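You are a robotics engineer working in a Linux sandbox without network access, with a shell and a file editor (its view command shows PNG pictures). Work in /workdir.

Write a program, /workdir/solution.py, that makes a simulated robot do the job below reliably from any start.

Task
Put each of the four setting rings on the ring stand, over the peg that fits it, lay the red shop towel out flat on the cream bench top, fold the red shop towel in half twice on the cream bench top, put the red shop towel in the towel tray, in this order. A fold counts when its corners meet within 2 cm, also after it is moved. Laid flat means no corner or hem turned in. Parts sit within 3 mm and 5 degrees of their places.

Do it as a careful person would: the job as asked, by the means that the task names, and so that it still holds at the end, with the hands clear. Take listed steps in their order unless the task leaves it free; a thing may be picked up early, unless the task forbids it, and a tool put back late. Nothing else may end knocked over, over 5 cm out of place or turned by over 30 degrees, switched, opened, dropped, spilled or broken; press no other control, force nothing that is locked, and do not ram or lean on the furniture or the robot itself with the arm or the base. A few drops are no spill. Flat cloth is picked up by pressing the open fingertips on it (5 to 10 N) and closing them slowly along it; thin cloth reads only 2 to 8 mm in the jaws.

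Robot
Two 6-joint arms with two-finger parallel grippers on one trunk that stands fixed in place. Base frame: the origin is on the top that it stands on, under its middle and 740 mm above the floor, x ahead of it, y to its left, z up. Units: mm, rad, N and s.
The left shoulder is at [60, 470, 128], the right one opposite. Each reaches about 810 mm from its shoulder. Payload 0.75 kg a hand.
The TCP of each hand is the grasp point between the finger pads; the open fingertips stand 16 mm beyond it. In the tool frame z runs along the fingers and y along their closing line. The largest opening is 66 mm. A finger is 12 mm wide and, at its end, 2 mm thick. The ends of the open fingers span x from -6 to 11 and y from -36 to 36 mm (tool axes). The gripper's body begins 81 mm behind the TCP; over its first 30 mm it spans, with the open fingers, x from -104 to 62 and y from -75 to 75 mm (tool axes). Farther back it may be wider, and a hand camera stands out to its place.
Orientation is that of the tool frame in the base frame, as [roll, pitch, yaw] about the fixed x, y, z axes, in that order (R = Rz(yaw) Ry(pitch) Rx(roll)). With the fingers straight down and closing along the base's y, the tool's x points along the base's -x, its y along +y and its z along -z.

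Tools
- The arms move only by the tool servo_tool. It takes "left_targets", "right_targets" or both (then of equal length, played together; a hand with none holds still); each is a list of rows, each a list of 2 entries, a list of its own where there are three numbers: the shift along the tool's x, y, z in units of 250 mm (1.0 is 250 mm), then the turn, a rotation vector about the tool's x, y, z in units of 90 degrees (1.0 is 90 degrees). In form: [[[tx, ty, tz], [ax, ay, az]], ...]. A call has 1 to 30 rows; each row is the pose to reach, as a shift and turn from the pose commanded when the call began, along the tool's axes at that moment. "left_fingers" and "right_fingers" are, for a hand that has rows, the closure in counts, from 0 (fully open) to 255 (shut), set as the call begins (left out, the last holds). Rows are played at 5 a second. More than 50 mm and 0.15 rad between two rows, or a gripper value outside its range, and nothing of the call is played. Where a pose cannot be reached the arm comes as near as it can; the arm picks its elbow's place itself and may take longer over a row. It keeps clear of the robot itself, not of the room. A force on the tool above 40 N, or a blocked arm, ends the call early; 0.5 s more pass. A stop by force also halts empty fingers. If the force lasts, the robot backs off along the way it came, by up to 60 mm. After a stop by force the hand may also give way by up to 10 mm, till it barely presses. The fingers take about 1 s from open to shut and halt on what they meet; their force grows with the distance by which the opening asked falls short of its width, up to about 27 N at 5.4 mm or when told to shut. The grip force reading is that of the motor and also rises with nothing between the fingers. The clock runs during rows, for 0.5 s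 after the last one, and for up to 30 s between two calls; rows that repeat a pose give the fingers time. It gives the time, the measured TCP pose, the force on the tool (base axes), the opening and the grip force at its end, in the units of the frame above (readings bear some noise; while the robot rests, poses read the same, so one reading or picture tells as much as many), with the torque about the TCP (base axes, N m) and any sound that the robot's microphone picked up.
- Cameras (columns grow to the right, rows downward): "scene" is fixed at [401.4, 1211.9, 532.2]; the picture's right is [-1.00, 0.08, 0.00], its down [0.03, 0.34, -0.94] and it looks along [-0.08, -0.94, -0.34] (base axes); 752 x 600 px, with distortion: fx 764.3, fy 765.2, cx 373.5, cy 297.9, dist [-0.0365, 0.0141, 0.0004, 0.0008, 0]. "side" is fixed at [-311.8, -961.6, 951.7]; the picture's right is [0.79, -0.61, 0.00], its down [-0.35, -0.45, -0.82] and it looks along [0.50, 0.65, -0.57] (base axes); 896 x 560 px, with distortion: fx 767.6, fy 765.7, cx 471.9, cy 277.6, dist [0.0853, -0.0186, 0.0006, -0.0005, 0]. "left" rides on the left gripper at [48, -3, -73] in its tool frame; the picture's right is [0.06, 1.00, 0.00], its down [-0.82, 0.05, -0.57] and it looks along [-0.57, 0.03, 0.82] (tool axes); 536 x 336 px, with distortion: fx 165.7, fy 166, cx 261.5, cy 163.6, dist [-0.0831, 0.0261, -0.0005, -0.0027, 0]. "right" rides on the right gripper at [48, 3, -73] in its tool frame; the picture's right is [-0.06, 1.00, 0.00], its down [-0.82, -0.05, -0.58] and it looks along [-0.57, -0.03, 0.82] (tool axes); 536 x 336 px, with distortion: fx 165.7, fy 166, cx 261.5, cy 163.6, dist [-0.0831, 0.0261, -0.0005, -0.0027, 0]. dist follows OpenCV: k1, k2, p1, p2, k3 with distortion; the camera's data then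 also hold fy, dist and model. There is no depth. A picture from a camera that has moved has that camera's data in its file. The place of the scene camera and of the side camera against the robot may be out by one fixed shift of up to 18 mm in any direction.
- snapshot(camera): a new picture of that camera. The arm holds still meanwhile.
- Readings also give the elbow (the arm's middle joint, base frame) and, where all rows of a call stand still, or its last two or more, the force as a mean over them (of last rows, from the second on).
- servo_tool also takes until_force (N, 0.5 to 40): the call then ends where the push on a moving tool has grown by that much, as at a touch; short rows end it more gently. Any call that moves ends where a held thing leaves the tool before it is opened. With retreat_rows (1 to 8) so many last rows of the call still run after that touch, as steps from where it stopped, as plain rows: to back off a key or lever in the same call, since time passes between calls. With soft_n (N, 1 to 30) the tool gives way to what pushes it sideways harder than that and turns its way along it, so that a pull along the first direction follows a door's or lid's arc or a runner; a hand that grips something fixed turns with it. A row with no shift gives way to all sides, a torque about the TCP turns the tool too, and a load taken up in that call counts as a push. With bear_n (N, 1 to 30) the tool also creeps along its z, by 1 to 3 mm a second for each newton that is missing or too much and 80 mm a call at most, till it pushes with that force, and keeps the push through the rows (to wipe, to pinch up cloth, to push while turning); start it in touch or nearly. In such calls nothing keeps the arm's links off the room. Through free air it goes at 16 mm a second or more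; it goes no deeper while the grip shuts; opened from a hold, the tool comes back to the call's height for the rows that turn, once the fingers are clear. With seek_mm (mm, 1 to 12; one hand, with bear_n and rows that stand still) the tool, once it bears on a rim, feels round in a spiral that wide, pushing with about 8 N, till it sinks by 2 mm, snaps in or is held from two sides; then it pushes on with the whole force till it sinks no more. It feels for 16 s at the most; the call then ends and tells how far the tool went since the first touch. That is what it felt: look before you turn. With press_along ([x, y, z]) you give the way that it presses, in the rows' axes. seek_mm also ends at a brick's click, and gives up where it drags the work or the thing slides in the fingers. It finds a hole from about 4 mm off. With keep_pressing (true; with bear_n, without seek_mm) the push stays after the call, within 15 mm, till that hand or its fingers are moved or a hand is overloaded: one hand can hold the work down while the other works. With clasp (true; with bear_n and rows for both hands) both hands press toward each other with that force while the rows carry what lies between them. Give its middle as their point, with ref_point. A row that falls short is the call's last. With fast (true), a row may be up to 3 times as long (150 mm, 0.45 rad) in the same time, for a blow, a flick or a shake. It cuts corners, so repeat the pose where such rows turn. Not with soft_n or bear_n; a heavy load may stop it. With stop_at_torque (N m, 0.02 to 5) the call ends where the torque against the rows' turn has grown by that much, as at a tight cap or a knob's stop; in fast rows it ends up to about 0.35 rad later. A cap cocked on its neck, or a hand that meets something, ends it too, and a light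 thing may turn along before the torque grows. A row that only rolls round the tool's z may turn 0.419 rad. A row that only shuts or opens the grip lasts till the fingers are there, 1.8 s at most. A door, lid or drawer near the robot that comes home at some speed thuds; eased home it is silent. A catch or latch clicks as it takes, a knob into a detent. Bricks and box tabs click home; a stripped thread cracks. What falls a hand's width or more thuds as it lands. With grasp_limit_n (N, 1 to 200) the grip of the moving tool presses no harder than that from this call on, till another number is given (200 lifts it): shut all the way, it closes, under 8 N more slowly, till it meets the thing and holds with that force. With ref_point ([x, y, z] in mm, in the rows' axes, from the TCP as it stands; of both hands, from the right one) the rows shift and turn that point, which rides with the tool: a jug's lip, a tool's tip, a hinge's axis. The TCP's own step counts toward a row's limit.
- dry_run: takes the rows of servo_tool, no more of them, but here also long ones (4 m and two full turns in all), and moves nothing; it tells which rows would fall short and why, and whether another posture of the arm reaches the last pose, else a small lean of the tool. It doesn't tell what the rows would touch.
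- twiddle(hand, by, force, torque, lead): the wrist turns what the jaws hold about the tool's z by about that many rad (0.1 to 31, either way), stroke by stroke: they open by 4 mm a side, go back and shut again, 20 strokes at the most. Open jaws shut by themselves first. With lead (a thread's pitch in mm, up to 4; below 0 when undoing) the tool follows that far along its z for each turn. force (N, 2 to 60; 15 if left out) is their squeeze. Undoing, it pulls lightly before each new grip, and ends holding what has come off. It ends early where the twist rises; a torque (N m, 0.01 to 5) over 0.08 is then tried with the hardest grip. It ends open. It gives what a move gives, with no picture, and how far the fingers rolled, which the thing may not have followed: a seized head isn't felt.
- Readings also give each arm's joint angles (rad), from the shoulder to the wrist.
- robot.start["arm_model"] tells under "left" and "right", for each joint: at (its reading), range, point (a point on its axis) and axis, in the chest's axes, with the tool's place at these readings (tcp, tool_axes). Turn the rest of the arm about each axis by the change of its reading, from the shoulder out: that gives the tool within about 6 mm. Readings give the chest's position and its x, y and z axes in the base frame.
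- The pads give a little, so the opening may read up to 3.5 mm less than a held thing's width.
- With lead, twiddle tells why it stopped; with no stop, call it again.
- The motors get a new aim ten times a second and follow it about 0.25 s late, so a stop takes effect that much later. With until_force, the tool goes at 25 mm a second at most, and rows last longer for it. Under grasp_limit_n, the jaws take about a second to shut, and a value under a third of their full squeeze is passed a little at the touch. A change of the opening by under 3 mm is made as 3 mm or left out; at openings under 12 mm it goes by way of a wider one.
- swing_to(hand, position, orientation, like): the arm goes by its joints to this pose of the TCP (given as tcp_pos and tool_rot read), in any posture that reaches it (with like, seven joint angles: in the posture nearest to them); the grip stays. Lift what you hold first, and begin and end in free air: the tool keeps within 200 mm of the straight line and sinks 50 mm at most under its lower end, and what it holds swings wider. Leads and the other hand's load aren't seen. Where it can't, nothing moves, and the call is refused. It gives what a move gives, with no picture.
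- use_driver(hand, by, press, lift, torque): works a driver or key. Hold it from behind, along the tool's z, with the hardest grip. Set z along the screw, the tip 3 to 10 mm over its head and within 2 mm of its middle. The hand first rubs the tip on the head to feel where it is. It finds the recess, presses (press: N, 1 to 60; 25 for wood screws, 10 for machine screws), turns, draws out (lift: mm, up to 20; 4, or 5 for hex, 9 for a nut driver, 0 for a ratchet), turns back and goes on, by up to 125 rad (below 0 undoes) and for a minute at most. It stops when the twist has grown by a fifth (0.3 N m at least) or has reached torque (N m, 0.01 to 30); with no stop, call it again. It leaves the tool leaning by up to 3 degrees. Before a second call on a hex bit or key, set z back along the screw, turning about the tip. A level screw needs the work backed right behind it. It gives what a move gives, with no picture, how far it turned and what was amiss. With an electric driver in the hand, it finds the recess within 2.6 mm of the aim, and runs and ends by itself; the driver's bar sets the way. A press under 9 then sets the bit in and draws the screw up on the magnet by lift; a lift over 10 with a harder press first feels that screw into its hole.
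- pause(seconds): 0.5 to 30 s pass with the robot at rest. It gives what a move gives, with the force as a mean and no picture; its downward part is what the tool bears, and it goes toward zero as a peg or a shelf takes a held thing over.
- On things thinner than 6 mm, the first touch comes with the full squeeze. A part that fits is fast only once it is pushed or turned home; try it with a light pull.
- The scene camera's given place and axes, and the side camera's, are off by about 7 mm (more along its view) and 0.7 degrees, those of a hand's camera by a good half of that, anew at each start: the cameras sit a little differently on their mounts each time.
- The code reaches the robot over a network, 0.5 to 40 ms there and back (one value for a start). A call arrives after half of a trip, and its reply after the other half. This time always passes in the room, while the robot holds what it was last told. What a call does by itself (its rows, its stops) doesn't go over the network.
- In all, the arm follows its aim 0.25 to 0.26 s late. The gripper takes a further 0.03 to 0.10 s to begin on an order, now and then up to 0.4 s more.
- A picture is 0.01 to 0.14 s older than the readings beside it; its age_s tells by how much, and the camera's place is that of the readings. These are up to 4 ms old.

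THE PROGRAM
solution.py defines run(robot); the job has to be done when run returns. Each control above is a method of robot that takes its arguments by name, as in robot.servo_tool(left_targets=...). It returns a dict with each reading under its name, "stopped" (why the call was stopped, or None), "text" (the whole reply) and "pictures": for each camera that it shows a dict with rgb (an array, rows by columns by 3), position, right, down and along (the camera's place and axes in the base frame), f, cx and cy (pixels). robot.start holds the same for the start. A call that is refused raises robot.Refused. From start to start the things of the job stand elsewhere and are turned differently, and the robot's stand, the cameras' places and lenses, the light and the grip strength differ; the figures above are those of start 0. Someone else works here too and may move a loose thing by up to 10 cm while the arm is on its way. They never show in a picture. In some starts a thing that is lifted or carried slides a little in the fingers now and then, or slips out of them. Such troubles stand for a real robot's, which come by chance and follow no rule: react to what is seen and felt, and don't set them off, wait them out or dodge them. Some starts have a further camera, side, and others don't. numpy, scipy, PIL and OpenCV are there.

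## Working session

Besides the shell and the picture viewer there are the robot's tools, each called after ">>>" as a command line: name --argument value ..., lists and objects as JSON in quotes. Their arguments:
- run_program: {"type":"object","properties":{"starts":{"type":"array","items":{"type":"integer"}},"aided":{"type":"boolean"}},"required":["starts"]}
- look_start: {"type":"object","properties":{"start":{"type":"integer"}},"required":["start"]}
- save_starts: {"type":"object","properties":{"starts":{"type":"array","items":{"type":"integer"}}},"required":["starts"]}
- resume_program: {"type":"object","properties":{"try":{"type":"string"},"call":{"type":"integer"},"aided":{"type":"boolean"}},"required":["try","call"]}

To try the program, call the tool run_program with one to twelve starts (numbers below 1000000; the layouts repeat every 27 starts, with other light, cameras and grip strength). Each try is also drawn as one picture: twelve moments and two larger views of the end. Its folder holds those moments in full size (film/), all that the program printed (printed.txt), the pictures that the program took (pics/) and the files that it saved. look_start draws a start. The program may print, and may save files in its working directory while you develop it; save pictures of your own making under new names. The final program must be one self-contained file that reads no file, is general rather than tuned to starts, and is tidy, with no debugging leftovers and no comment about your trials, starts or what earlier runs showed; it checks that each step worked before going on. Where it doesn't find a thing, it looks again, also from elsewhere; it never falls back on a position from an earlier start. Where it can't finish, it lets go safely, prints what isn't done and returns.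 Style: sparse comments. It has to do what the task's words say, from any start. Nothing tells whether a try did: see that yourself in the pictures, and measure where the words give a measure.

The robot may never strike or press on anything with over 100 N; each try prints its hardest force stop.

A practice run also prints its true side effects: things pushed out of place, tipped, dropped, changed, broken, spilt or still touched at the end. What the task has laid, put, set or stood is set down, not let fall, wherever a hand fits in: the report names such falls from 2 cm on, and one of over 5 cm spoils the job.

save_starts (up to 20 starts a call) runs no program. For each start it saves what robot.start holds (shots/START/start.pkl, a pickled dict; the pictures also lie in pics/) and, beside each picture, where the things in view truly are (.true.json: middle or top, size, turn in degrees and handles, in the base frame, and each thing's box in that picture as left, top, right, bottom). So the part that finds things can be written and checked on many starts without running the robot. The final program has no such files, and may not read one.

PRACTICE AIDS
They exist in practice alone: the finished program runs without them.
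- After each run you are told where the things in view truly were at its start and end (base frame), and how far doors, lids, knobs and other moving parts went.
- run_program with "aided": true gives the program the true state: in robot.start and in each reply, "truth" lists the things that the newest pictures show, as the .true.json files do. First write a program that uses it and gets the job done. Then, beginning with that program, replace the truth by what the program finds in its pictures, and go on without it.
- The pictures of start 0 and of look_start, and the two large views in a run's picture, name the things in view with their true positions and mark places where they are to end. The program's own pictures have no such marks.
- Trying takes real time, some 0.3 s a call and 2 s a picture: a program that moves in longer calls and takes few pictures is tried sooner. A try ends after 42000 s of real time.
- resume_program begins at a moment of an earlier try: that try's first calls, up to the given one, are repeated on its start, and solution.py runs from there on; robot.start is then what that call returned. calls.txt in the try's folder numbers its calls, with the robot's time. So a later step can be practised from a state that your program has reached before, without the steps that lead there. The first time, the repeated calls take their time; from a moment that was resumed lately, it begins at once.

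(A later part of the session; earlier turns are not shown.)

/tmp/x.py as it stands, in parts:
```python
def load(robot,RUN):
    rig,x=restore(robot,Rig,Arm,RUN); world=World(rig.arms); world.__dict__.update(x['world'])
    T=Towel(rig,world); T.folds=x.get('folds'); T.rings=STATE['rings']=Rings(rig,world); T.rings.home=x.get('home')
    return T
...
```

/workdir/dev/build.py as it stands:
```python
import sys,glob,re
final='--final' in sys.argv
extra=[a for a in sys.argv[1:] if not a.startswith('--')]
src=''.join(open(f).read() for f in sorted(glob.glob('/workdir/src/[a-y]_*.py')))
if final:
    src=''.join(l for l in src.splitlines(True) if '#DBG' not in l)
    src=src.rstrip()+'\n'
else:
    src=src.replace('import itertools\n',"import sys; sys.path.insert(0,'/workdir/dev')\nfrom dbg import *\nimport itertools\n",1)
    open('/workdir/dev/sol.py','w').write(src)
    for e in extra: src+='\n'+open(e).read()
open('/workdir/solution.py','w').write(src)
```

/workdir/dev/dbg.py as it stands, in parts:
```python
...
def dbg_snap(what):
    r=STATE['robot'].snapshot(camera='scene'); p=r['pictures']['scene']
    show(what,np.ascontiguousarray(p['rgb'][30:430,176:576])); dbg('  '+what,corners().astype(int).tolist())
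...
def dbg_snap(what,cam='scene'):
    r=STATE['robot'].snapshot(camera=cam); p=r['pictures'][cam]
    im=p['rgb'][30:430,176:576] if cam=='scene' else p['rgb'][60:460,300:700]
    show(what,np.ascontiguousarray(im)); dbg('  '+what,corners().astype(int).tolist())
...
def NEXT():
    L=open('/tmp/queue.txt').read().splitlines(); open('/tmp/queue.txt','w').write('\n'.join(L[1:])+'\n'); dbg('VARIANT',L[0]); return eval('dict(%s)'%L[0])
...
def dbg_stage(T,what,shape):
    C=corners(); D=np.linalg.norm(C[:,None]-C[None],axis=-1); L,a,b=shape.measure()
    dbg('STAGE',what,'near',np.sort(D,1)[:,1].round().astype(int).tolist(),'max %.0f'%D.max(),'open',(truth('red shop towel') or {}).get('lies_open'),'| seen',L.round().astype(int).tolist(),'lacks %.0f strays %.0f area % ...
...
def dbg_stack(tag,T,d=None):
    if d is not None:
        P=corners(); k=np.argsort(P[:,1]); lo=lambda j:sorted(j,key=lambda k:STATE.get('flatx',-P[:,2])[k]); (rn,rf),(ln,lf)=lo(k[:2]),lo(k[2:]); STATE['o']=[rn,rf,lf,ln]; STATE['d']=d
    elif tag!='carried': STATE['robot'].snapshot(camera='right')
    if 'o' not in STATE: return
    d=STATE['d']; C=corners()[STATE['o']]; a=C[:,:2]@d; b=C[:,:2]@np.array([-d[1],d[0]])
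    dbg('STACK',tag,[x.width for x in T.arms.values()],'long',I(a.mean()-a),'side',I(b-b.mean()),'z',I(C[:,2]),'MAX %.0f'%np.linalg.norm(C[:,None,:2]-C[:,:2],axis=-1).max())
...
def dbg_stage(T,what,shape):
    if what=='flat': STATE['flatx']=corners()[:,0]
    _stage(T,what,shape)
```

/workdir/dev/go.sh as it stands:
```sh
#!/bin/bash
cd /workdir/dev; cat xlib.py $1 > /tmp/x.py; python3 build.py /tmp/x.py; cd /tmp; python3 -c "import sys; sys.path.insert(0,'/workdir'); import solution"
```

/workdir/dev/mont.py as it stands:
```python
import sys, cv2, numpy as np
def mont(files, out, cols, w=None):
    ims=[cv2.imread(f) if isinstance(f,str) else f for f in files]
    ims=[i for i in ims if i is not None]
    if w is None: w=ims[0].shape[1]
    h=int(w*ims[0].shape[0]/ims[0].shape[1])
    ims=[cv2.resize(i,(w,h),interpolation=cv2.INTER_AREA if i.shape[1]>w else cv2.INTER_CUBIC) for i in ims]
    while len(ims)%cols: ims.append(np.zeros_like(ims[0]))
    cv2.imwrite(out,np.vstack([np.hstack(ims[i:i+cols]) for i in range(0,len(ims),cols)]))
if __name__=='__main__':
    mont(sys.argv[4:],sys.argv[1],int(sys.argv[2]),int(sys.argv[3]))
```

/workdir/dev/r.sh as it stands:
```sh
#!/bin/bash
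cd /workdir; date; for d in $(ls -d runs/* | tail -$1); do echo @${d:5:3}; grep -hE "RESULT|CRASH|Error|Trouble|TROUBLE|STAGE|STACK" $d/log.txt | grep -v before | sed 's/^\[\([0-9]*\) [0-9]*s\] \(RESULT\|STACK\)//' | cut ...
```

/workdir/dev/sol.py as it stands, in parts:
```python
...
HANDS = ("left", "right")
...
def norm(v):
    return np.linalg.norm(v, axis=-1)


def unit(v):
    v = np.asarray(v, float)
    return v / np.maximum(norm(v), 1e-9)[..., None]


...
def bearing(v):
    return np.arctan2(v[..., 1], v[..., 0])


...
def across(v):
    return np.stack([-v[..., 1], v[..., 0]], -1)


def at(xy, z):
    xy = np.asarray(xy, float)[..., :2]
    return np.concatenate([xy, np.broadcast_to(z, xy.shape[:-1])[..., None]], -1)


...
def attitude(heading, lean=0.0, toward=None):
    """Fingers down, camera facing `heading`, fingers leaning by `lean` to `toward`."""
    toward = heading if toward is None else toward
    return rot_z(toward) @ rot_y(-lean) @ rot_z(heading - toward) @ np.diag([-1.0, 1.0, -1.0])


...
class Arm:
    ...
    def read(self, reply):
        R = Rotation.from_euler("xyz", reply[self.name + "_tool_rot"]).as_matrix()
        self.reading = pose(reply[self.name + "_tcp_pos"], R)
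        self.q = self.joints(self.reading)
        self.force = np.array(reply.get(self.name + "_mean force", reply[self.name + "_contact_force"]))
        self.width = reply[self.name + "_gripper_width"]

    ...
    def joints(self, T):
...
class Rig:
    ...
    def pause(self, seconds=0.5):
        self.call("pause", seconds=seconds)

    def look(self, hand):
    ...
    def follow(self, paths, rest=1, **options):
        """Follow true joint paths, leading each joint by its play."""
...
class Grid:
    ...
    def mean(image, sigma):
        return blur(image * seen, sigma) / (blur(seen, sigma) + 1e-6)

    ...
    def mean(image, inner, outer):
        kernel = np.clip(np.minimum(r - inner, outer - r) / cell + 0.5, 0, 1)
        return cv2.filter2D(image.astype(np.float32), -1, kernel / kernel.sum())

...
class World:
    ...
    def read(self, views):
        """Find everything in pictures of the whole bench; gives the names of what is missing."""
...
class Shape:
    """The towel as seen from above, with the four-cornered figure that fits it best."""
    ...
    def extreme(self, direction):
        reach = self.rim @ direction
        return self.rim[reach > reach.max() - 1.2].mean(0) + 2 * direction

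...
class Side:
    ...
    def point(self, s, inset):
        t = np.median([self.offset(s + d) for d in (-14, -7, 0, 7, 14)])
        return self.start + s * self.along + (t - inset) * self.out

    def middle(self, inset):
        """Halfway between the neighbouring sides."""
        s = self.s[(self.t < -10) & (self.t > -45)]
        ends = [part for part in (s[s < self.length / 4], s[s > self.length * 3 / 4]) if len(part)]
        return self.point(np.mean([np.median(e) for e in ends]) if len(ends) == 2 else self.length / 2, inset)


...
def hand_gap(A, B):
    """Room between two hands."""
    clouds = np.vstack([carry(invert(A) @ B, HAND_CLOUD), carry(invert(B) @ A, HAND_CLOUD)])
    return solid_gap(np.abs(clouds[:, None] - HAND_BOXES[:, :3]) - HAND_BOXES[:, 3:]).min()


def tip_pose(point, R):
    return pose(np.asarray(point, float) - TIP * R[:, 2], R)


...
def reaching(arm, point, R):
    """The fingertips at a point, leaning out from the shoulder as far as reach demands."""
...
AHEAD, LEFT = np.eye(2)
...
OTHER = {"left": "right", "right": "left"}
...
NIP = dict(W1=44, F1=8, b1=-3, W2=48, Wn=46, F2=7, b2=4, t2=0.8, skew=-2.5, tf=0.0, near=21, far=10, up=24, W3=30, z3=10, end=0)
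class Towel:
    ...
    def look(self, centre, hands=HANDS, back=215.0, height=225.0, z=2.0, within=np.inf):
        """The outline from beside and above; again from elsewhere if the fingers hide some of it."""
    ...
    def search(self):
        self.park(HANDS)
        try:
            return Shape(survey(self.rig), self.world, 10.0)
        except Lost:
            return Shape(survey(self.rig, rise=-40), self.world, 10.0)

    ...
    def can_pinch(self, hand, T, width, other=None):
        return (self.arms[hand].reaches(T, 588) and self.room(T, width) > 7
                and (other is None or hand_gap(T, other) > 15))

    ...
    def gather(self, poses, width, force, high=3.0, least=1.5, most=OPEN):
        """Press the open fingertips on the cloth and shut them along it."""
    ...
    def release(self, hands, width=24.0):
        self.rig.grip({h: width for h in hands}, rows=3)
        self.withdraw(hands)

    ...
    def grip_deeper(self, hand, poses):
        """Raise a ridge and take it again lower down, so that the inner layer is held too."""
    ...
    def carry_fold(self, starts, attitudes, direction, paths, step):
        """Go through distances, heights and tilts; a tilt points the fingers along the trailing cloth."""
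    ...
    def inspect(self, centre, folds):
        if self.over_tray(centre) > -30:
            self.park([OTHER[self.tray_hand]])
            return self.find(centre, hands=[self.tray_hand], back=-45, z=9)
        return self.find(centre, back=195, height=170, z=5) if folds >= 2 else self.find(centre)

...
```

```bash
cd /workdir && cat > dev/x_g4.py <<'EOF'
def offsets(T,ends,direction):
    s=Shape([T.rig.look(h) for h in HANDS],T.world,3)
    return np.array([np.mean([(s.extreme(unit(d*direction+side*across(direction)))-p)@direction for d in (1,-1)]) for p,side in zip(ends,(-1,1))])
def fold2(self, shape, q):
    hand, edge, crease = self.tray_hand, shape.side(-AHEAD), shape.side(AHEAD); rig=self.rig; other=OTHER[hand]
    direction = unit(edge.point(edge.length - 25, 0) - edge.point(25, 0))
    inward, near = across(direction), edge.middle(NIP['near']) - NIP['b2'] * direction
    ends = near, near + inward * ((crease.middle(q.get('far',3)) - near) @ inward) + q.get('skew',2) * direction
    widths = np.array([NIP['Wn'] if h == hand else q.get('W',28) for h in HANDS])
    dbg_stack('before', self, direction)
    opts=[]
    for flip,lean,side,tilt in itertools.product((0,np.pi),(0,0.1,-0.1,0.2,-0.2),(1,-1),(q.get('tilt',0.2),q.get('tilt',0.2)+0.08)):
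        A=tip_pose(at(ends[0],0),attitude(bearing(inward)+flip,lean)); B=tip_pose(at(ends[1],0),attitude(bearing(side*direction),tilt,bearing(-inward)))
        if self.can_pinch(hand,A,46) and self.can_pinch(other,B,30) and hand_gap(A,B)>18: opts.append((abs(lean)*3+tilt+0.01*flip-0.01*side,hand_gap(A,B),flip,lean,side,tilt,A,B))
    o=min(opts,key=lambda o:o[0]); dbg('RESULT pose',o[:6]); poses={h:o[6 if h==hand else 7] for h in HANDS}
    self.gather(poses, widths, NIP['F2'], 4, 1.0, 9)
    dbg_stack('pinched', self)
    self.grip_deeper(hand, poses)
    attitudes = {h: T[:3, :3] for h, T in poses.items()}
    starts = {hand: ends[0], other: ends[1] + q.get('pull',-5) * inward}
    end = (self.place - near) @ direction + q.get('end',50)
    P=q.get('path',[(-130,165),(-245,165),(-125,115),(-115,105)])
    lift = [(0, 40, 0), (0, 100, 0), (0, 165, 0), (end + P[0][0], P[0][1], 0)]
    two=lambda path:{hand: path, other: [(s, z + q.get('dz',14) * (z > 30), 0) for s, z, tilt in path]}
    rig.pause(0.7); self.carry_fold(starts, attitudes, direction, two(lift), 18); dbg_snap('hang5'); dbg_snap('hang5','side'); dbg_stack('carried', self); rig.pause(0.7)
    rig.follow({h:[self.arms[h].joints(reaching(self.arms[h],at(starts[h]+(end+s)*direction,z),attitudes[h])) for s,z,_ in p] for h,p in two([(s,z,0) for s,z in P[1:]]).items()},fast=True)
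    dbg_snap('hang5'); dbg_stack('carried', self)
    self.carry_fold(starts, attitudes, direction, two([(end-60,80,q.get('t',0.3)),(end-10,40,q.get('t',0.3)),(end+8,14,q.get('t',0.3))]), 18)
    self.release(HANDS); dbg_stack('released', self)
    s=self.inspect(shape.centre+(end-70)*direction,2); dbg_stage(self,'step2',s)
def run0(robot):
    v=NEXT(); ck=v.pop('ck'); T=load(robot,ck); NIP.update(v.get('nip',{}))
    n=int(ck.split('_')[-1]); L=[l for l in open('/workdir/runs/'+ck.split('/')[0]+'/log.txt') if 'STAGE flat' in l and int(l.split()[0][1:])<n]
    STATE['flatx']=np.array(eval(L[-1].split('|')[-1]))[:,0]
    fold2(T,Shape([T.rig.look(h) for h in HANDS],T.world),v)
EOF
bash dev/go.sh x_g4.py; cat > /tmp/queue.txt <<'EOF'
ck='129_start148/ck_227'
ck='129_start183/ck_230'
ck='129_start175/ck_256'
EOF
grep -h STACK runs/129_start148/log.txt | head -7
```

```text
[227 316s] STACK before [65.8, 65.8] long [-153,-160,157,155] side [-1,-3,4,0] z [7,1,3,4] MAX 317
[236 332s] STACK raised [3.4, 3.0] long [-132,-137,135,134] side [-12,-17,16,13] z [11,1,3,4] MAX 275
[240 335s] STACK again [3.4, 3.4] long [-117,-122,119,120] side [-9,-16,14,11] z [15,1,2,3] MAX 243
[243 342s] STACK carried [3.4, 3.4] long [-10,7,-1,5] side [-9,-13,25,-3] z [38,33,29,43] MAX 39
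[246 346s] STACK carried [3.4, 3.4] long [-11,-2,13,-1] side [-10,-13,21,3] z [1,7,8,8] MAX 39
[250 355s] STACK released [24.4, 24.4] long [-10,-1,12,-1] side [-10,-13,21,3] z [1,6,8,8] MAX 39
[361 555s] STACK before [66.0, 66.0] long [-158,-155,157,156] side [-4,-1,5,0] z [8,1,3,3] MAX 315
```

>>> resume_program --try "129_start148" --call 227 --aided true

```text
start 148: the program ran to its end; ended at 354 s after 31 calls; force stops 0; side effects: none; picture: runs/137_start148/film.png
truly, at the start (base frame, mm): ring stand middle [579.0, 304.0, 21.0], turned -146.0 degrees; tiny setting ring middle [404.0, -546.0, 8.0], turned -106.0 degrees; small setting ring middle [540.0, -369.0, 8.0], turned -37.0 degrees; middle setting ring middle [526.0, -223.0, 8.0], turned -151.0 degrees; large setting ring middle [652.0, -296.0, 8.0], turned -109.0 degrees; red shop towel middle [265.0, 337.0, 17.0], its own corners [[238.0, 333.0, 1.0], [201.0, 272.0, 7.0], [188.0, 291.0, 29.0], [381.0, 425.0, 1.0]], 24% lying open; cream bench top top [335.0, 30.0, 0.0], turned -90.0 degrees; towel tray top [320.0, -320.0, 4.0], turned -90.0 degrees; towel tray middle [320.0, -320.0, 15.0], turned -90.0 degrees
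truly, at the end (base frame, mm): ring stand middle [579.0, 304.0, 21.0], turned -146.0 degrees; tiny setting ring middle [404.0, -546.0, 8.0], turned -106.0 degrees; small setting ring middle [540.0, -369.0, 8.0], turned -37.0 degrees; middle setting ring middle [526.0, -223.0, 8.0], turned -151.0 degrees; large setting ring middle [652.0, -296.0, 8.0], turned -109.0 degrees; red shop towel middle [299.0, 33.0, 5.0], its own corners [[229.0, 109.0, 10.0], [218.0, 97.0, 1.0], [217.0, 109.0, 3.0], [254.0, 124.0, 7.0]], 28% lying open; cream bench top top [335.0, 30.0, 0.0], turned -90.0 degrees; towel tray top [320.0, -320.0, 4.0], turned -90.0 degrees; towel tray middle [320.0, -320.0, 15.0], turned -90.0 degrees
```

```bash
cd /workdir && bash dev/r.sh 1; d=$(ls -d runs/* | tail -1); python3 dev/mont.py /tmp/m.png 4 380 $d/*hang5.png $(ls $d/*shape.png | tail -1)
```

```text
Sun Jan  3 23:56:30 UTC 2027
@137
 pose (0.30141592653589794, np.float64(22.709803732527718), 3.141592653589793, 0, 1, 0.28)
 pinched [2.1, 3.6] long [-124,-130,135,119] side [1,-3,6,-3] z [13,1,5,2] MAX 266
 raised [1.9, 3.6] long [-122,-128,133,117] side [0,-4,7,-3] z [13,1,5,2] MAX 262
 again [1.8, 4.0] long [-118,-125,129,113] side [-8,-13,15,5] z [13,1,5,2] MAX 255
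 carried [1.8, 4.0] long [-25,-10,10,24] side [-12,-14,29,-3] z [37,27,21,37] MAX 53
 carried [1.8, 4.0] long [-12,7,6,-1] side [-16,-11,27,0] z [1,1,3,3] MAX 47
 released [23.8, 24.1] long [-13,-1,14,-1] side [-12,-13,25,-1] z [1,3,7,10] MAX 45
[258 354s] STAGE step2 near [14, 12, 12, 29] max 45 open 0.28 | seen [164, 157, 149, 174] lacks 14 strays 35 area 0.274 | [[229, 109, 10], [218, 97, 1
```

View /tmp/m.png

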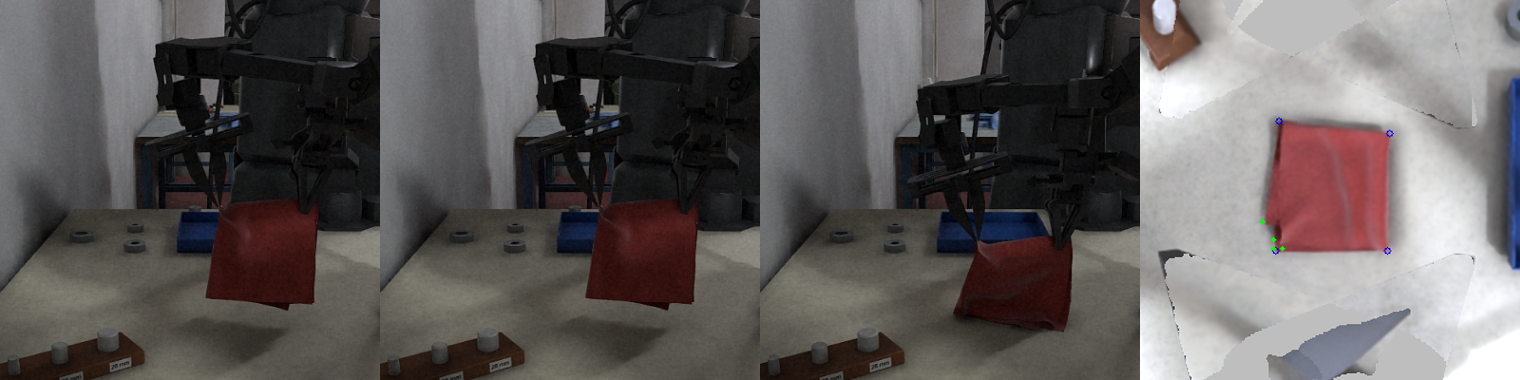

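```bash
cd /workdir && for f in dev/x_f?.py dev/x_e*.py dev/x_c1?.py dev/x_k?.py dev/x_g[12].py; do echo "$f: $(grep -hE '^def |^    def |\"\"\"' $f | tr -d '\n' | cut -c1-260)"; done; grep -n "def .*fold" src_bak068/*.py src_bak071/*.py
```

```text
dev/x_f1.py: def run(robot):    def arc(ts):
dev/x_f2.py: def run(robot):
dev/x_f3.py: def run(robot):    def side_look(h,p,hd,name):
dev/x_f4.py: def run(robot):
dev/x_f5.py: def run(robot):
dev/x_f6.py: def run(robot):
dev/x_e1.py: def stage(T,what,shape):def load(robot,RUN):def run(robot):def run0(robot):
dev/x_e10.py: def run0(robot):def go(T,shape,W=50,F=10,back=185,tilt=0.85,low=22,path=((0,152),(50,125),(120,70),(170,38)),travel=205,bias=0,pull=0,inset=18):
dev/x_e2.py: def lay(T,shape,d,mode,ear,inset,W,tilt=0.0):def run0(robot):
dev/x_e3.py: def run0(robot):
dev/x_e4.py: def patch(v,c):def shift(a,b):def run0(robot):
dev/x_e5.py: def run0(robot):
dev/x_e6.py: def run0(robot):def go(T,shape,W=36,inset=10,tip=0.1,short=24,apex=120,low=14):
dev/x_e7.py: def run0(robot):def go(T,shape,W=50,F=10,back=130,paths=(),bias=0):
dev/x_e8.py: def run0(robot):def rel(T,what,tips=None):def go(T,shape,c=22,g=10,ear=12,tilt=0.04,F=8,turn=0.0,low=12):
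dev/x_e9.py: def run0(robot):def pair_frame(point,heading,tilt=0.0):def A(T,shape,W=50,F=10,tilt=0.9,low=24,bias=0,x0=560,path=((50,125),(120,70),(190,35)),travel=230,op=24):    def go(frames,step):def C(T,shape,c=30,g=8,ear=14,H=170,short=20,low=13,op=36,tilt=0.0):
dev/x_c10.py: def run(robot):    def trial(i,j,t,opening,outside,tilt,force=7,h='left',**kw):
dev/x_c11.py: def run(robot):    def trial(i,j,t,opening,outside,tilt,force=7,h='left',**kw):
dev/x_c12.py: def run(robot):    def pic(n):
dev/x_k1.py: def nip(T,b,out,force=2,start=70,pull=95,slot=None):def roll(T,b,out,edge,force=3,far=45):def edge_of(s,b,out):def run0(robot):
dev/x_k2.py: def run0(robot):
dev/x_k3.py: def run0(robot):
dev/x_k4.py: def _spy(s,c,f):def run0(robot):
dev/x_g1.py: def run0(robot):
dev/x_g2.py: def stack(tag,o,d):def peek(T,p,tag,hd=-0.9,h='left',dist=95):def squeegee(T,s,inset=22,F=1,w=24,start=50,P=10):def settle(T,s,h=70,far=120):def run0(robot):
src_bak068/e_shape.py:70:    def is_folded(self, folds):
src_bak068/f_towel.py:381:    def pinch_fold(self, ends, width, force, high, least, first=None):
src_bak068/f_towel.py:388:    def first_fold(self, shape, misses):
src_bak068/f_towel.py:397:    def second_fold(self, shape, misses):
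src_bak068/f_towel.py:464:    def inspect(self, centre, folds):
src_bak071/e_shape.py:76:    def is_folded(self, folds):
src_bak071/f_towel.py:417:    def pinch_fold(self, ends, width, force, high, least, first=None):
src_bak071/f_towel.py:424:    def first_fold(self, shape, misses):
src_bak071/f_towel.py:433:    def second_fold(self, shape, misses):
src_bak071/f_towel.py:500:    def inspect(self, centre, folds):grep: warning: stray \ before "
grep: warning: stray \ before "
grep: warning: stray \ before "
grep: warning: stray \ before "
grep: warning: stray \ before "
grep: warning: stray \ before "
grep: warning: stray \ before "
grep: warning: stray \ before "
grep: warning: stray \ before "
grep: warning: stray \ before "
grep: warning: stray \ before "
grep: warning: stray \ before "
grep: warning: stray \ before "
grep: warning: stray \ before "
grep: warning: stray \ before "
grep: warning: stray \ before "
grep: warning: stray \ before "
grep: warning: stray \ before "
grep: warning: stray \ before "
grep: warning: stray \ before "
grep: warning: stray \ before "
grep: warning: stray \ before "
grep: warning: stray \ before "
grep: warning: stray \ before "
grep: warning: stray \ before "
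grep: warning: stray \ before "
grep: warning: stray \ before "
grep: warning: stray \ before "
grep: warning: stray \ before "
grep: warning: stray \ before "
grep: warning: stray \ before "
grep: warning: stray \ before "
grep: warning: stray \ before "
grep: warning: stray \ before "
grep: warning: stray \ before "
grep: warning: stray \ before "
grep: warning: stray \ before "
grep: warning: stray \ before "
grep: warning: stray \ before "
grep: warning: stray \ before "
grep: warning: stray \ before "
grep: warning: stray \ before "
grep: warning: stray \ before "
grep: warning: stray \ before "
grep: warning: stray \ before "
grep: warning: stray \ before "
grep: warning: stray \ before "
grep: warning: stray \ before "
grep: warning: stray \ before "
grep: warning: stray \ before "
grep: warning: stray \ before "
grep: warning: stray \ before "
grep: warning: stray \ before "
grep: warning: stray \ before "
grep: warning: stray \ before "
grep: warning: stray \ before "
grep: warning: stray \ before "
grep: warning: stray \ before "
grep: warning: stray \ before "
grep: warning: stray \ before "
grep: warning: stray \ before "
grep: warning: stray \ before "
grep: warning: stray \ before "
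grep: warning: stray \ before "
grep: warning: stray \ before "
grep: warning: stray \ before "
grep: warning: stray \ before "
grep: warning: stray \ before "
grep: warning: stray \ before "
grep: warning: stray \ before "
grep: warning: stray \ before "
grep: warning: stray \ before "
grep: warning: stray \ before "
grep: warning: stray \ before "
grep: warning: stray \ before "
```

```bash
cd /workdir && for d in runs/128_* runs/129_*; do grep -h "STACK" $d/log.txt | awk -v d=${d:5} '/before/{printf "\n%s",d} /before|raised|again|released|stowed/{s=$0; sub(/^.*STACK /,"",s); if($4=="before"||$4=="stowed") printf " | %s",$NF; else if($4=="released") printf " | rel %s %s %s",$8,$10,$NF; else printf " | %s%s %s",$5,$6,$10} /carried/{c++; if(c%2) printf " | hang %s z%s",$10,$12}'; done; echo
```

```text
128_start122 | 316 | [4.1,3.8] [0,4,0,-3] | [4.1,3.5] [0,5,-3,-3] | hang [0,4,6,-10] z[30,28,23,42] | rel [-12,4,11,-2] [-3,9,3,-9] 24 | 22
128_start123 | 318 | [3.1,3.3] [-6,-3,5,3] | [3.1,4.0] [-8,-4,7,4] | hang [-4,-1,11,-6] z[29,30,16,39] | rel [-13,-5,16,3] [-5,0,6,0] 32 | 18
128_start124 | 319 | [3.2,3.6] [-6,1,5,0] | [3.2,3.2] [-2,4,3,-4] | hang [3,8,4,-16] z[33,32,37,51] | rel [-4,1,4,-1] [2,6,3,-12] 18 | 13
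128_start124 | 315 | [3.2,3.2] [2,1,1,-4] | [3.2,3.6] [2,1,1,-4] | hang [2,5,3,-10] z[35,32,30,50] | rel [-10,5,6,-2] [6,6,-3,-9] 18 | 9
128_start125 | 319 | [2.9,2.9] [-7,-6,9,5] | [2.9,3.8] [-8,-6,10,5] | hang [7,-4,8,-10] z[33,26,41,47] | rel [-8,3,4,0] [12,-5,3,-10] 23
128_start125 | 318 | [3.8,2.9] [-3,-1,5,-1] | [3.8,3.6] [-5,-3,8,0] | hang [-2,4,7,-8] z[37,41,32,54] | rel [-9,-3,13,-2] [1,7,1,-10] 22 | 8
128_start127 | 313 | [3.6,6.4] [-8,-6,8,6] | [3.6,4.4] [-6,-4,6,4] | hang [0,0,1,-1] z[35,32,35,42] | rel [-4,1,2,1] [4,-1,-1,-3] 9 | 4
128_start127 | 317 | [4.4,4.0] [0,0,0,0] | [4.4,3.6] [1,-2,1,1] | hang [9,4,-2,-11] z[32,27,33,48] | rel [-19,9,9,0] [18,-1,-5,-12] 36 | 11
128_start128 | 321 | [3.4,3.8] [-12,-4,5,11] | [3.4,4.2] [-10,-3,3,9] | hang [-8,6,7,-4] z[50,28,42,50] | rel [-16,9,6,0] [-6,5,4,-3] 28 | 12
128_start130 | 312 | [3.4,2.3] [-6,-2,11,-2] | [3.4,3.8] [-6,-5,13,-1] | hang [-1,-2,15,-12] z[35,27,35,51] | rel [-59,18,26,15] [34,-15,2,-21] 92
128_start130 | 314 | [3.4,5.3] [1,1,1,-2] | [3.4,3.8] [3,2,0,-4] | hang [7,8,-5,-10] z[38,32,41,51] | rel [-19,5,9,5] [14,1,-3,-11] 35 | 8
129_start145 | 316 | [3.4,2.3] [-4,7,3,-7] | [3.4,3.6] [-5,8,4,-7] | hang [0,14,3,-16] z[33,17,29,48] | rel [-12,10,7,-6] [-3,13,4,-14] 31
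129_start145 | 317
129_start145 | 313 | [3.1,6.5] [-4,-3,4,4] | [3.1,4.9] [-3,-2,3,3] | hang [-2,-8,6,4] z[35,31,34,44] | rel [-6,0,5,1] [-5,-6,8,4] 17 | 14
129_start148 | 317 | [3.4,3.0] [-12,-17,16,13] | [3.4,3.4] [-9,-16,14,11] | hang [-9,-13,25,-3] z[38,33,29,43] | rel [-10,-1,12,-1] [-10,-13,21,3] 39
129_start148 | 315 | [3.4,3.0] [-16,-13,16,12] | [3.4,3.8] [-16,-13,17,12] | hang [-18,-8,19,7] z[39,36,31,43] | rel [-6,-4,9,0] [-12,-11,16,7] 32
129_start156 | 318 | [4.3,2.9] [-1,5,-2,-2] | [4.3,3.8] [-1,4,-1,-1] | hang [7,5,-1,-10] z[32,24,40,47] | rel [-5,5,1,-1] [10,3,-3,-9] 19 | 15
129_start172 | 315 | [3.8,2.6] [2,14,-8,-8] | [3.8,3.2] [0,14,-4,-9] | hang [-7,13,7,-14] z[34,20,16,54] | rel [-6,-10,23,-6] [-9,24,1,-16] 40
129_start172 | 317 | [4.6,3.2] [-17,-10,13,13] | [4.6,4.1] [-18,-11,15,15] | hang [2,-14,9,3] z[39,32,38,47] | rel [-12,5,7,1] [-13,-12,16,9] 35
129_start175 | 318 | [2.9,3.7] [-7,-4,8,4] | [2.9,4.2] [-9,-6,10,5] | hang [-1,-3,11,-7] z[30,24,35,46] | rel [-62,25,23,15] [56,-21,-9,-25] 116
129_start183 | 319 | [2.7,2.9] [1,2,-1,-3] | [2.7,4.0] [1,0,0,-2] | hang [6,7,-1,-13] z[33,26,41,49] | rel [-17,11,6,0] [23,0,-7,-17] 43 | 18
```

```bash
cd /workdir && cut -c1-220 runs/137_start148/log.txt | head -12; grep -E "calib|offset" runs/129_start148/log.txt | head -5 | cut -c1-250; cat dev/rot2.py; cat src/b_calib.py | head -116
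```

```text
[0 0s] VARIANT ck='129_start148/ck_227'
[229 316s] shape area 0.52 len [157, 313, 151, 311] bow [1, 4, 1, 1] corners [[214, 192], [218, -121], [369, -122], [372, 190]] | true [[217, 195, 4], [221, -113, 7], [219, -120, 1], [221, 197, 3]] 0.53 15.00
[229 316s] STACK before [65.8, 65.8] long [-153,-160,157,155] side [-1,-3,4,0] z [7,1,3,4] MAX 317
[229 316s] RESULT pose (0.30141592653589794, np.float64(22.709803732527718), 3.141592653589793, 0, 1, 0.28)
[232 324s]   hover left at [366.  40.] err [0.  0.7 4.8] closing -1.3 lean 0.28 F 3.77 w 27.90
[232 324s]   hover right at [234.  40.] err [ 0.1 -2.4  4.2] closing 2.4 lean 0.00 F 1.83 w 45.80
[233 326s]   pressed left at [366.  40.] err [0.2 0.7 4.6] closing -1.0 lean 0.28 F 9.93 w 27.30
[233 326s]   pressed right at [234.  40.] err [ 0.5 -0.8  3. ] closing 0.8 lean 0.00 F 10.56 w 45.80
[234 329s]   shut left at [366.  40.] err [-0.5 -0.4  2.1] closing -1.0 lean 0.28 F 8.24 w 3.60
[234 329s]   shut right at [234.  40.] err [ 2.2 -1.2  3.2] closing 1.2 lean 0.00 F 7.01 w 3.60
[237 330s] STACK pinched [2.1, 3.6] long [-124,-130,135,119] side [1,-3,6,-3] z [13,1,5,2] MAX 266
[239 331s] STACK raised [1.9, 3.6] long [-122,-128,133,117] side [0,-4,7,-3] z [13,1,5,2] MAX 262
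[66 75s] calib 28 3685 median 0.43 good 0.93
[66 75s] calib 14 5265 median 0.38 good 0.96
[66 75s] calib 4 5269 median 0.37 good 0.96
import sys,re,glob,numpy as np
for d in sorted(sum([glob.glob('runs/%s_*'%a) for a in sys.argv[1:]],[])):
    on=False
    for l in open(d+'/log.txt').read().splitlines():
        if 'STACK' in l:
            s=np.array(eval(re.search(r'side (\S+)',l)[1])); r=(s[0]+s[1]-s[2]-s[3])/4; g=np.abs(eval(re.search(r'long (\S+)',l)[1])).mean()
        if 'STACK before' in l: on=True; r0,g0=r,g; o={'left':[],'right':[]}
        elif 'STACK raised' in l: on=False; print(d[-3:],'rot %5.1f gath %2d'%(r-r0,g0-g),'L',*o['left'],'| R',*o['right'])
        elif on and re.search('hover|pressed|shut',l):
            h=l.split()[3]; e=np.array(re.search(r'err \[(.*?)\]',l)[1].split(),float)
            if 'hover' in l: o[h].append(re.sub(r'[ .]+',' ',re.search(r'at \[(.*?)\]',l)[1]).strip()+' l'+re.search(r'lean 0(\S+)',l)[1][:2])
            o[h].append('%.0f/%.1f'%(e[1],e[2]))
            if 'shut' in l: o[h].append('w'+l.split()[-1][:3])
# ---------------------------------------------------------------- self-calibration

# TCP (y as for the left arm), heading, lean and the way of the lean
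SURVEY = [((330, 500, 270), 0.0, 0.0, 0.0), ((490, 440, 250), -0.1, 0.2, -0.1),
          ((470, 200, 260), 0.0, 0.25, -0.5), ((400, 60, 220), 0.2, 0.35, -0.9),
          ((300, 40, 240), -1.0, 0.2, -1.0), ((260, 150, 300), -1.1, -0.15, -1.1),
          ((230, 120, 170), -2.3, 0.0, 0.0), ((330, 130, 150), -0.6, 0.35, -2.0),
          ((340, 200, 190), 1.0, 0.2, 0.8), ((250, 260, 280), 0.0, -0.1, 0.0)]


def speckle(view, grid):
    """The bench's fine pattern as seen from above, and where it is seen."""
    tone = view.tones(1.2)
    light = tone[..., 0]
    slope = np.hypot(cv2.Sobel(light, cv2.CV_32F, 1, 0), cv2.Sobel(light, cv2.CV_32F, 0, 1)) / 8
    bare = (norm(tone[..., 1:]) < 0.09) & (light > -0.75) & (slope < 0.022) & (view.rgb.max(2) < 252)
    points = grid.points()
    layers = np.dstack([blur(np.log(view.rgb.mean(2) + 5), 0.6), grow(bare, -2)]).astype(np.float32)
    top = view.sample(layers, points)
    seen = ((top[..., 1] > 0.99) & (view.grain(points) < 4)).astype(np.float32)

    def mean(image, sigma):
        return blur(image * seen, sigma) / (blur(seen, sigma) + 1e-6)

    band = (mean(top[..., 0], 1.0) - mean(top[..., 0], 3.5)) * seen
    return np.clip(band / (np.sqrt(mean(band * band, 7)) + 1e-3), -2.5, 2.5), seen


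def match_speckle(first, second, search, half=16, stride=18):
    """Raster indices of patches of one top view and of their matches in another."""
    (a, seen_a), (b, seen_b) = first, second
    shared = cv2.blur(seen_a * seen_b, (2 * half + 1,) * 2)
    r = half + search
    found = []
    for i, j in np.argwhere(shared[r:-r:stride, r:-r:stride] > 0.65) * stride + r:
        patch = a[i - half:i + half + 1, j - half:j + half + 1]
        score = cv2.matchTemplate(b[i - r:i + r + 1, j - r:j + r + 1], patch, cv2.TM_CCORR) / patch.size
        _, best, _, (x, y) = cv2.minMaxLoc(score)
        if best < 0.3 or not (0 < x < 2 * search and 0 < y < 2 * search):
            continue
        dy, dx = [0.5 * (p - n) / (p - 2 * best + n - 1e-9)
                  for p, n in (score[[y - 1, y + 1], x], score[y, [x - 1, x + 1]])]
        score[max(0, y - 3):y + 4, max(0, x - 3):x + 4] = 0
        if score.max() < 0.8 * best:
            found.append([[i, j], [i + y + dy - search, j + x + dx - search]])
    return np.array(found).reshape(-1, 2, 2)


def calibrate(arms, views):
    """Fit joint offsets and camera mounts so that all views agree on the bench's pattern."""
    grid = Grid((0, -680), (740, 680), 2.0)
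    spread = np.tile([0.04] * 6 + [6.0] * 3 + [0.005] * 3, 2)

    def adopt(x):
        for arm, p in zip(arms.values(), (x * spread).reshape(2, 12)):
            arm.offset, arm.mount_error = p[:6], pose(p[6:9], rot(p[9:]))
        for view in views:
            view.place()

    def misfit(x):
        adopt(x)
        T = np.array([view.T for view in views])
        A, B = T[pairs[:, 0]], T[pairs[:, 1]]
        d = np.einsum("nij,nj->ni", A[:, :3, :3], rays[:, 0])
        p = A[:, :3, 3] - d * (A[:, 2, 3] / d[:, 2])[:, None]
        c = np.einsum("nji,nj->ni", B[:, :3, :3], p - B[:, :3, 3])
        return (c[:, :2] / c[:, 2:] - rays[:, 1, :2]) * views[0].K[0, 0]

    x = np.zeros(24)
    adopt(x)
    for search, scales in ((28, (12, 5, 2)), (14, (4, 1.5)), (4, (1.0, 0.6))):
        tops = [speckle(view, grid) for view in views]
        pairs, rays = [], []
        for i, j in itertools.combinations(range(len(views)), 2):
            for ends in at(grid.place(match_speckle(tops[i], tops[j], search)), 0):
                c = np.array([carry(invert(views[k].T), p) for k, p in zip((i, j), ends)])
                pairs.append((i, j))
                rays.append(c / c[:, 2:])
        if len(pairs) < 40:
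            return False
        pairs, rays = np.array(pairs), np.array(rays)
        for scale in scales:
            for _ in range(2):
                weight = 1 / np.hypot(scale, norm(misfit(x)))[:, None]
                x = least_squares(lambda p: np.r_[(misfit(p) * weight).ravel(), 2 * p], x, max_nfev=3).x
        error = norm(misfit(x))
        dbg('calib', search, len(error), 'median', np.median(error), 'good', np.mean(error < 1.2))  #DBG
    across = np.array([views[i].arm is not views[j].arm for i, j in pairs])
    dbg('across', np.sum(across & (error < 1.2)), (x * spread).reshape(2, 12) * ([1000] * 6 + [1] * 3 + [1000] * 3))  #DBG
    return np.sum(error < 1.2) > 200 and np.sum(across & (error < 1.2)) > 25


def survey(rig, rise=0.0):
    """Pictures of the whole bench from both hands, one arm at a time."""
    views = []
    rig.travel({h: arm.rest for h, arm in rig.arms.items()}, floor=200)
    for hand, arm in rig.arms.items():
        side = np.sign(arm.shoulder[1])
        mounts, taken = [], []
        for (x, y, z), heading, lean, toward in SURVEY:
            goal = pose([x, side * y, z + rise], attitude(side * heading, lean, side * toward))
            rig.travel({hand: goal}, rest=0)
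            rig.pause()
            taken.append(rig.look(hand))
            mounts.append(invert(arm.reading) @ arm.tool(taken[-1].q))
        rig.travel({hand: arm.rest}, rest=0)
        # the mount as given, freed from the readings' noise
        drift = pose(np.median([T[:3, 3] for T in mounts], 0), rot(np.median([turn_of(T[:3, :3]) for T in mounts], 0)))
        arm.mount_given = drift @ arm.mount_given
        for view in taken:
            view.q = arm.joints(arm.tool(view.q) @ invert(drift))
            view.place()
        views += taken
    return views
```

```bash
cd /workdir && cat > dev/apex.py <<'EOF'
import sys,re,glob,numpy as np
R=[]
for d in sorted(sum([glob.glob('runs/%s_*'%a) for a in sys.argv[1:]],[])):
    try: L=open(d+'/log.txt').read().splitlines()
    except: continue
    st=0
    for l in L:
        if 'shape area' in l: S=np.array(eval(re.search(r'corners (.*?) \|',l)[1])); C=np.array(eval(re.search(r'true (\[\[.*?\]\])',l)[1]))
        if 'STACK before' in l: st=1; P={}; W={}; S0,C0=S,C; lb=np.array(eval(re.search(r'long (\S+)',l)[1])); sb=np.array(eval(re.search(r'side (\S+)',l)[1]))
        if st and ' shut ' in l:
            h=l.split()[3]; P[h]=np.array(re.search(r'at \[(.*?)\]',l)[1].split(),float); W[h]=float(l.split()[-1])
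        if st and ' pressed ' in l: P[l.split()[3]+'e']=np.array(re.search(r'err \[(.*?)\]',l)[1].split(),float)[1]
        if st and 'STACK carried' in l:
            st=0; s=np.array(eval(re.search(r'side (\S+)',l)[1])); z=np.array(eval(re.search(r' z (\S+)',l)[1])); lg=np.array(eval(re.search(r'long (\S+)',l)[1]))
            k=np.argsort(C0[:,1]); u=C0[k[2:],:2].mean(0)-C0[k[:2],:2].mean(0); u/=np.linalg.norm(u); c=C0[:,:2].mean(0)+0.0
            j=np.argsort(S0[:,0]); pn=(S0[j[:2]].mean(0)-c)@u; pf=(S0[j[2:]].mean(0)-c)@u
            an=(P['right']-c)@u+P['righte']; af=(P['left']-c)@u+P['lefte']-(pf-pn)
            R.append((an,'%s seen %4.1f shear %4.1f | near %5.1f (outer %5.1f inner %5.1f) far %5.1f | dz outer %3d inner %3d | dside outer %3d inner %3d | w %.1f %.1f'%(d[5:8]+d[-4:],pn,pf-pn,an,an-(lb[0]+lb[3])/2,an-(lb[1]+lb[2])/2,af,z[3]-z[0],z[2]-z[1],s[3]-s[0],s[2]-s[1],W['right'],W['left'])))
for a,l in sorted(R): print(l)
EOF
python3 dev/apex.py 11? 12? 13? | cut -c1-150
```

```text
129t148 seen -4.7 shear -1.5 | near  -1.2 (outer  -2.2 inner   0.3) far   5.8 | dz outer   5 inner  -4 | dside outer   6 inner  38 | w 3.0 3.4
128t124 seen -2.5 shear -3.0 | near  -0.8 (outer   1.2 inner  -2.8) far   0.7 | dz outer  18 inner   5 | dside outer -19 inner  -4 | w 3.6 3.6
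128t122 seen -3.0 shear  0.2 | near  -0.7 (outer   2.3 inner  -3.7) far   1.4 | dz outer  12 inner  -5 | dside outer -10 inner   2 | w 3.8 4.1
129t148 seen -3.6 shear -1.0 | near  -0.7 (outer   0.3 inner  -1.7) far   6.2 | dz outer   4 inner  -5 | dside outer  25 inner  27 | w 3.1 3.4
137t148 seen -4.2 shear -2.0 | near  -0.6 (outer  -1.6 inner   0.9) far   2.5 | dz outer   0 inner  -6 | dside outer   9 inner  43 | w 3.6 3.6
128t124 seen -2.5 shear  0.0 | near   0.9 (outer   2.4 inner  -0.1) far   1.0 | dz outer  15 inner  -2 | dside outer -12 inner  -2 | w 3.2 3.2
136t175 seen -2.3 shear  0.5 | near   1.2 (outer   1.2 inner   1.7) far   4.3 | dz outer   2 inner   3 | dside outer  -5 inner   9 | w 3.7 4.0
128t130 seen  1.6 shear -5.7 | near   1.4 (outer   0.4 inner   2.4) far   6.3 | dz outer  13 inner   9 | dside outer -17 inner -13 | w 5.3 6.8
128t125 seen -1.2 shear  1.7 | near   2.0 (outer   4.0 inner  -0.5) far   1.8 | dz outer  17 inner  -9 | dside outer  -6 inner   3 | w 5.2 3.8
129t145 seen -1.0 shear  1.0 | near   2.2 (outer   3.2 inner   1.2) far   6.0 | dz outer  15 inner  12 | dside outer -16 inner -11 | w 2.3 3.8
128t128 seen  1.7 shear  0.0 | near   2.3 (outer  -2.2 inner   6.8) far   4.2 | dz outer   0 inner  14 | dside outer   4 inner   1 | w 4.0 3.8
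129t156 seen -1.2 shear -0.7 | near   2.4 (outer  -0.6 inner   5.9) far   5.2 | dz outer  15 inner  16 | dside outer -17 inner  -6 | w 4.5 4.5
129t175 seen -2.3 shear  0.5 | near   2.6 (outer   2.6 inner   3.1) far   6.0 | dz outer  16 inner  11 | dside outer  -6 inner  14 | w 3.7 2.9
133t183 seen -1.0 shear -1.5 | near   2.7 (outer   1.2 inner   4.2) far   6.2 | dz outer   5 inner  10 | dside outer  -5 inner  -4 | w 4.7 3.1
135t183 seen -1.5 shear -1.0 | near   2.8 (outer   1.3 inner   4.3) far   6.5 | dz outer   4 inner   7 | dside outer  -5 inner  -2 | w 6.1 3.1
129t183 seen -1.0 shear -1.5 | near   2.9 (outer   1.4 inner   4.4) far   6.9 | dz outer  16 inner  15 | dside outer -19 inner  -8 | w 3.1 2.9
134t183 seen -1.5 shear -1.0 | near   3.0 (outer   1.5 inner   4.5) far   5.7 | dz outer   3 inner   6 | dside outer  -2 inner   5 | w 6.3 2.9
128t125 seen  1.3 shear -1.0 | near   3.1 (outer   1.1 inner   4.6) far   6.3 | dz outer  14 inner  15 | dside outer -17 inner  12 | w 2.9 2.9
128t127 seen  2.5 shear  1.7 | near   3.2 (outer   2.2 inner   4.2) far   6.1 | dz outer  16 inner   6 | dside outer -20 inner  -6 | w 4.0 6.4
129t145 seen -0.5 shear  1.3 | near   4.3 (outer   3.8 inner   4.3) far   6.1 | dz outer   9 inner   3 | dside outer   6 inner  14 | w 6.7 3.1
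129t172 seen  2.0 shear  0.3 | near   4.9 (outer   6.4 inner   3.9) far   5.9 | dz outer  20 inner  -4 | dside outer  -7 inner  -6 | w 2.6 3.8
128t130 seen -0.4 shear  5.5 | near   4.9 (outer   3.9 inner   5.4) far   2.1 | dz outer  16 inner   8 | dside outer -11 inner  17 | w 5.7 6.5
128t127 seen  3.8 shear  3.2 | near   5.3 (outer   5.3 inner   5.8) far   6.7 | dz outer   7 inner   3 | dside outer  -1 inner   1 | w 6.4 4.0
128t123 seen  1.2 shear  3.7 | near   5.6 (outer   6.6 inner   4.1) far   5.0 | dz outer  10 inner -14 | dside outer  -2 inner  12 | w 5.3 3.1
129t172 seen  2.0 shear  0.2 | near   7.1 (outer   5.6 inner   8.6) far  11.3 | dz outer   8 inner   6 | dside outer   1 inner  23 | w 3.2 4.9
```

```bash
cd /workdir && grep -h "STAGE step1" runs/11[5-9]_*/log.txt runs/12?_*/log.txt | sed 's/.*near//; s/max [0-9]* open [0-9.]*//; s/| \[\[.*//' | sort -t'[' -k2 -n | cut -c1-100; echo; grep -h "STAGE step2" runs/12[89]_*/log.txt | sed 's/.*max//; s/open [0-9.]*//; s/| \[\[.*//' | sort -n | uniq -w4 | cut -c1-100
```

```text
 [4, 4, 2, 2]  | seen [159, 315, 156, 313] lacks 8 strays 4 area 0.527 
 [4, 6, 6, 4]  | seen [158, 312, 157, 312] lacks 4 strays 3 area 0.524 
 [5, 5, 13, 13]  | seen [160, 310, 156, 310] lacks 9 strays 5 area 0.522 
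 [5, 5, 5, 5]  | seen [159, 315, 156, 311] lacks 7 strays 4 area 0.525 
 [5, 8, 8, 5]  | seen [160, 314, 156, 312] lacks 6 strays 2 area 0.527 
 [5, 9, 9, 5]  | seen [157, 313, 157, 315] lacks 5 strays 4 area 0.525 
 [6, 6, 6, 6]  | seen [157, 310, 158, 316] lacks 4 strays 4 area 0.526 
 [6, 9, 9, 6]  | seen [160, 312, 156, 315] lacks 5 strays 2 area 0.527 
 [7, 13, 13, 7]  | seen [160, 312, 156, 314] lacks 5 strays 3 area 0.526 
 [7, 5, 5, 7]  | seen [159, 316, 155, 311] lacks 4 strays 4 area 0.524 
 [7, 7, 6, 6]  | seen [156, 313, 160, 312] lacks 5 strays 2 area 0.527 
 [7, 7, 7, 7]  | seen [158, 316, 159, 315] lacks 5 strays 3 area 0.531 
 [8, 12, 12, 8]  | seen [153, 310, 158, 310] lacks 4 strays 2 area 0.516 
 [8, 13, 13, 8]  | seen [156, 313, 160, 312] lacks 5 strays 2 area 0.526 
 [8, 3, 3, 8]  | seen [157, 311, 158, 316] lacks 4 strays 3 area 0.526 
 [8, 6, 6, 8]  | seen [159, 315, 160, 315] lacks 4 strays 2 area 0.535 
 [8, 8, 5, 5]  | seen [154, 313, 157, 312] lacks 4 strays 2 area 0.520 
 [8, 9, 9, 8]  | seen [159, 314, 156, 310] lacks 7 strays 3 area 0.523 
 [9, 9, 7, 7]  | seen [157, 316, 159, 312] lacks 5 strays 4 area 0.526 
 [9, 9, 7, 7]  | seen [157, 318, 159, 312] lacks 4 strays 3 area 0.531 
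 [13, 8, 8, 13]  | seen [159, 315, 158, 312] lacks 10 strays 8 area 0.528 
 [14, 13, 13, 14]  | seen [154, 318, 162, 312] lacks 9 strays 8 area 0.526 
 [24, 24, 17, 17]  | seen [156, 328, 155, 312] lacks 18 strays 19 area 0.525 

 9  | seen [154, 152, 156, 162] lacks 7 strays 5 area 0.260 
 19  | seen [159, 163, 156, 159] lacks 12 strays 16 area 0.269 
 20  | seen [158, 170, 146, 156] lacks 14 strays 17 area 0.260 
 21  | seen [153, 151, 157, 166] lacks 9 strays 6 area 0.262 
 22  | seen [154, 168, 162, 152] lacks 14 strays 18 area 0.265 
 24  | seen [160, 160, 160, 162] lacks 14 strays 13 area 0.270 
 29  | seen [152, 159, 160, 159] lacks 14 strays 13 area 0.262 
 31  | seen [151, 170, 169, 155] lacks 19 strays 20 area 0.273 
 32  | seen [161, 158, 154, 166] lacks 10 strays 9 area 0.271 
 33  | seen [154, 173, 153, 163] lacks 12 strays 17 area 0.270 
 34  | seen [155, 173, 162, 163] lacks 12 strays 17 area 0.278 
 35  | seen [153, 178, 162, 158] lacks 19 strays 26 area 0.275 
 36  | seen [155, 170, 159, 155] lacks 14 strays 16 area 0.269 
 39  | seen [153, 174, 158, 161] lacks 11 strays 17 area 0.273 
 41  | seen [160, 170, 160, 157] lacks 15 strays 24 area 0.273 
 44  | seen [155, 170, 156, 157] lacks 16 strays 16 area 0.266 
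 92  | seen [162, 167, 160, 161] lacks 20 strays 29 area 0.276 
 116  | seen [159, 171, 159, 151] lacks 12 strays 13 area 0.268 
 117  | seen [158, 174, 159, 154] lacks 15 strays 20 area 0.271 
```

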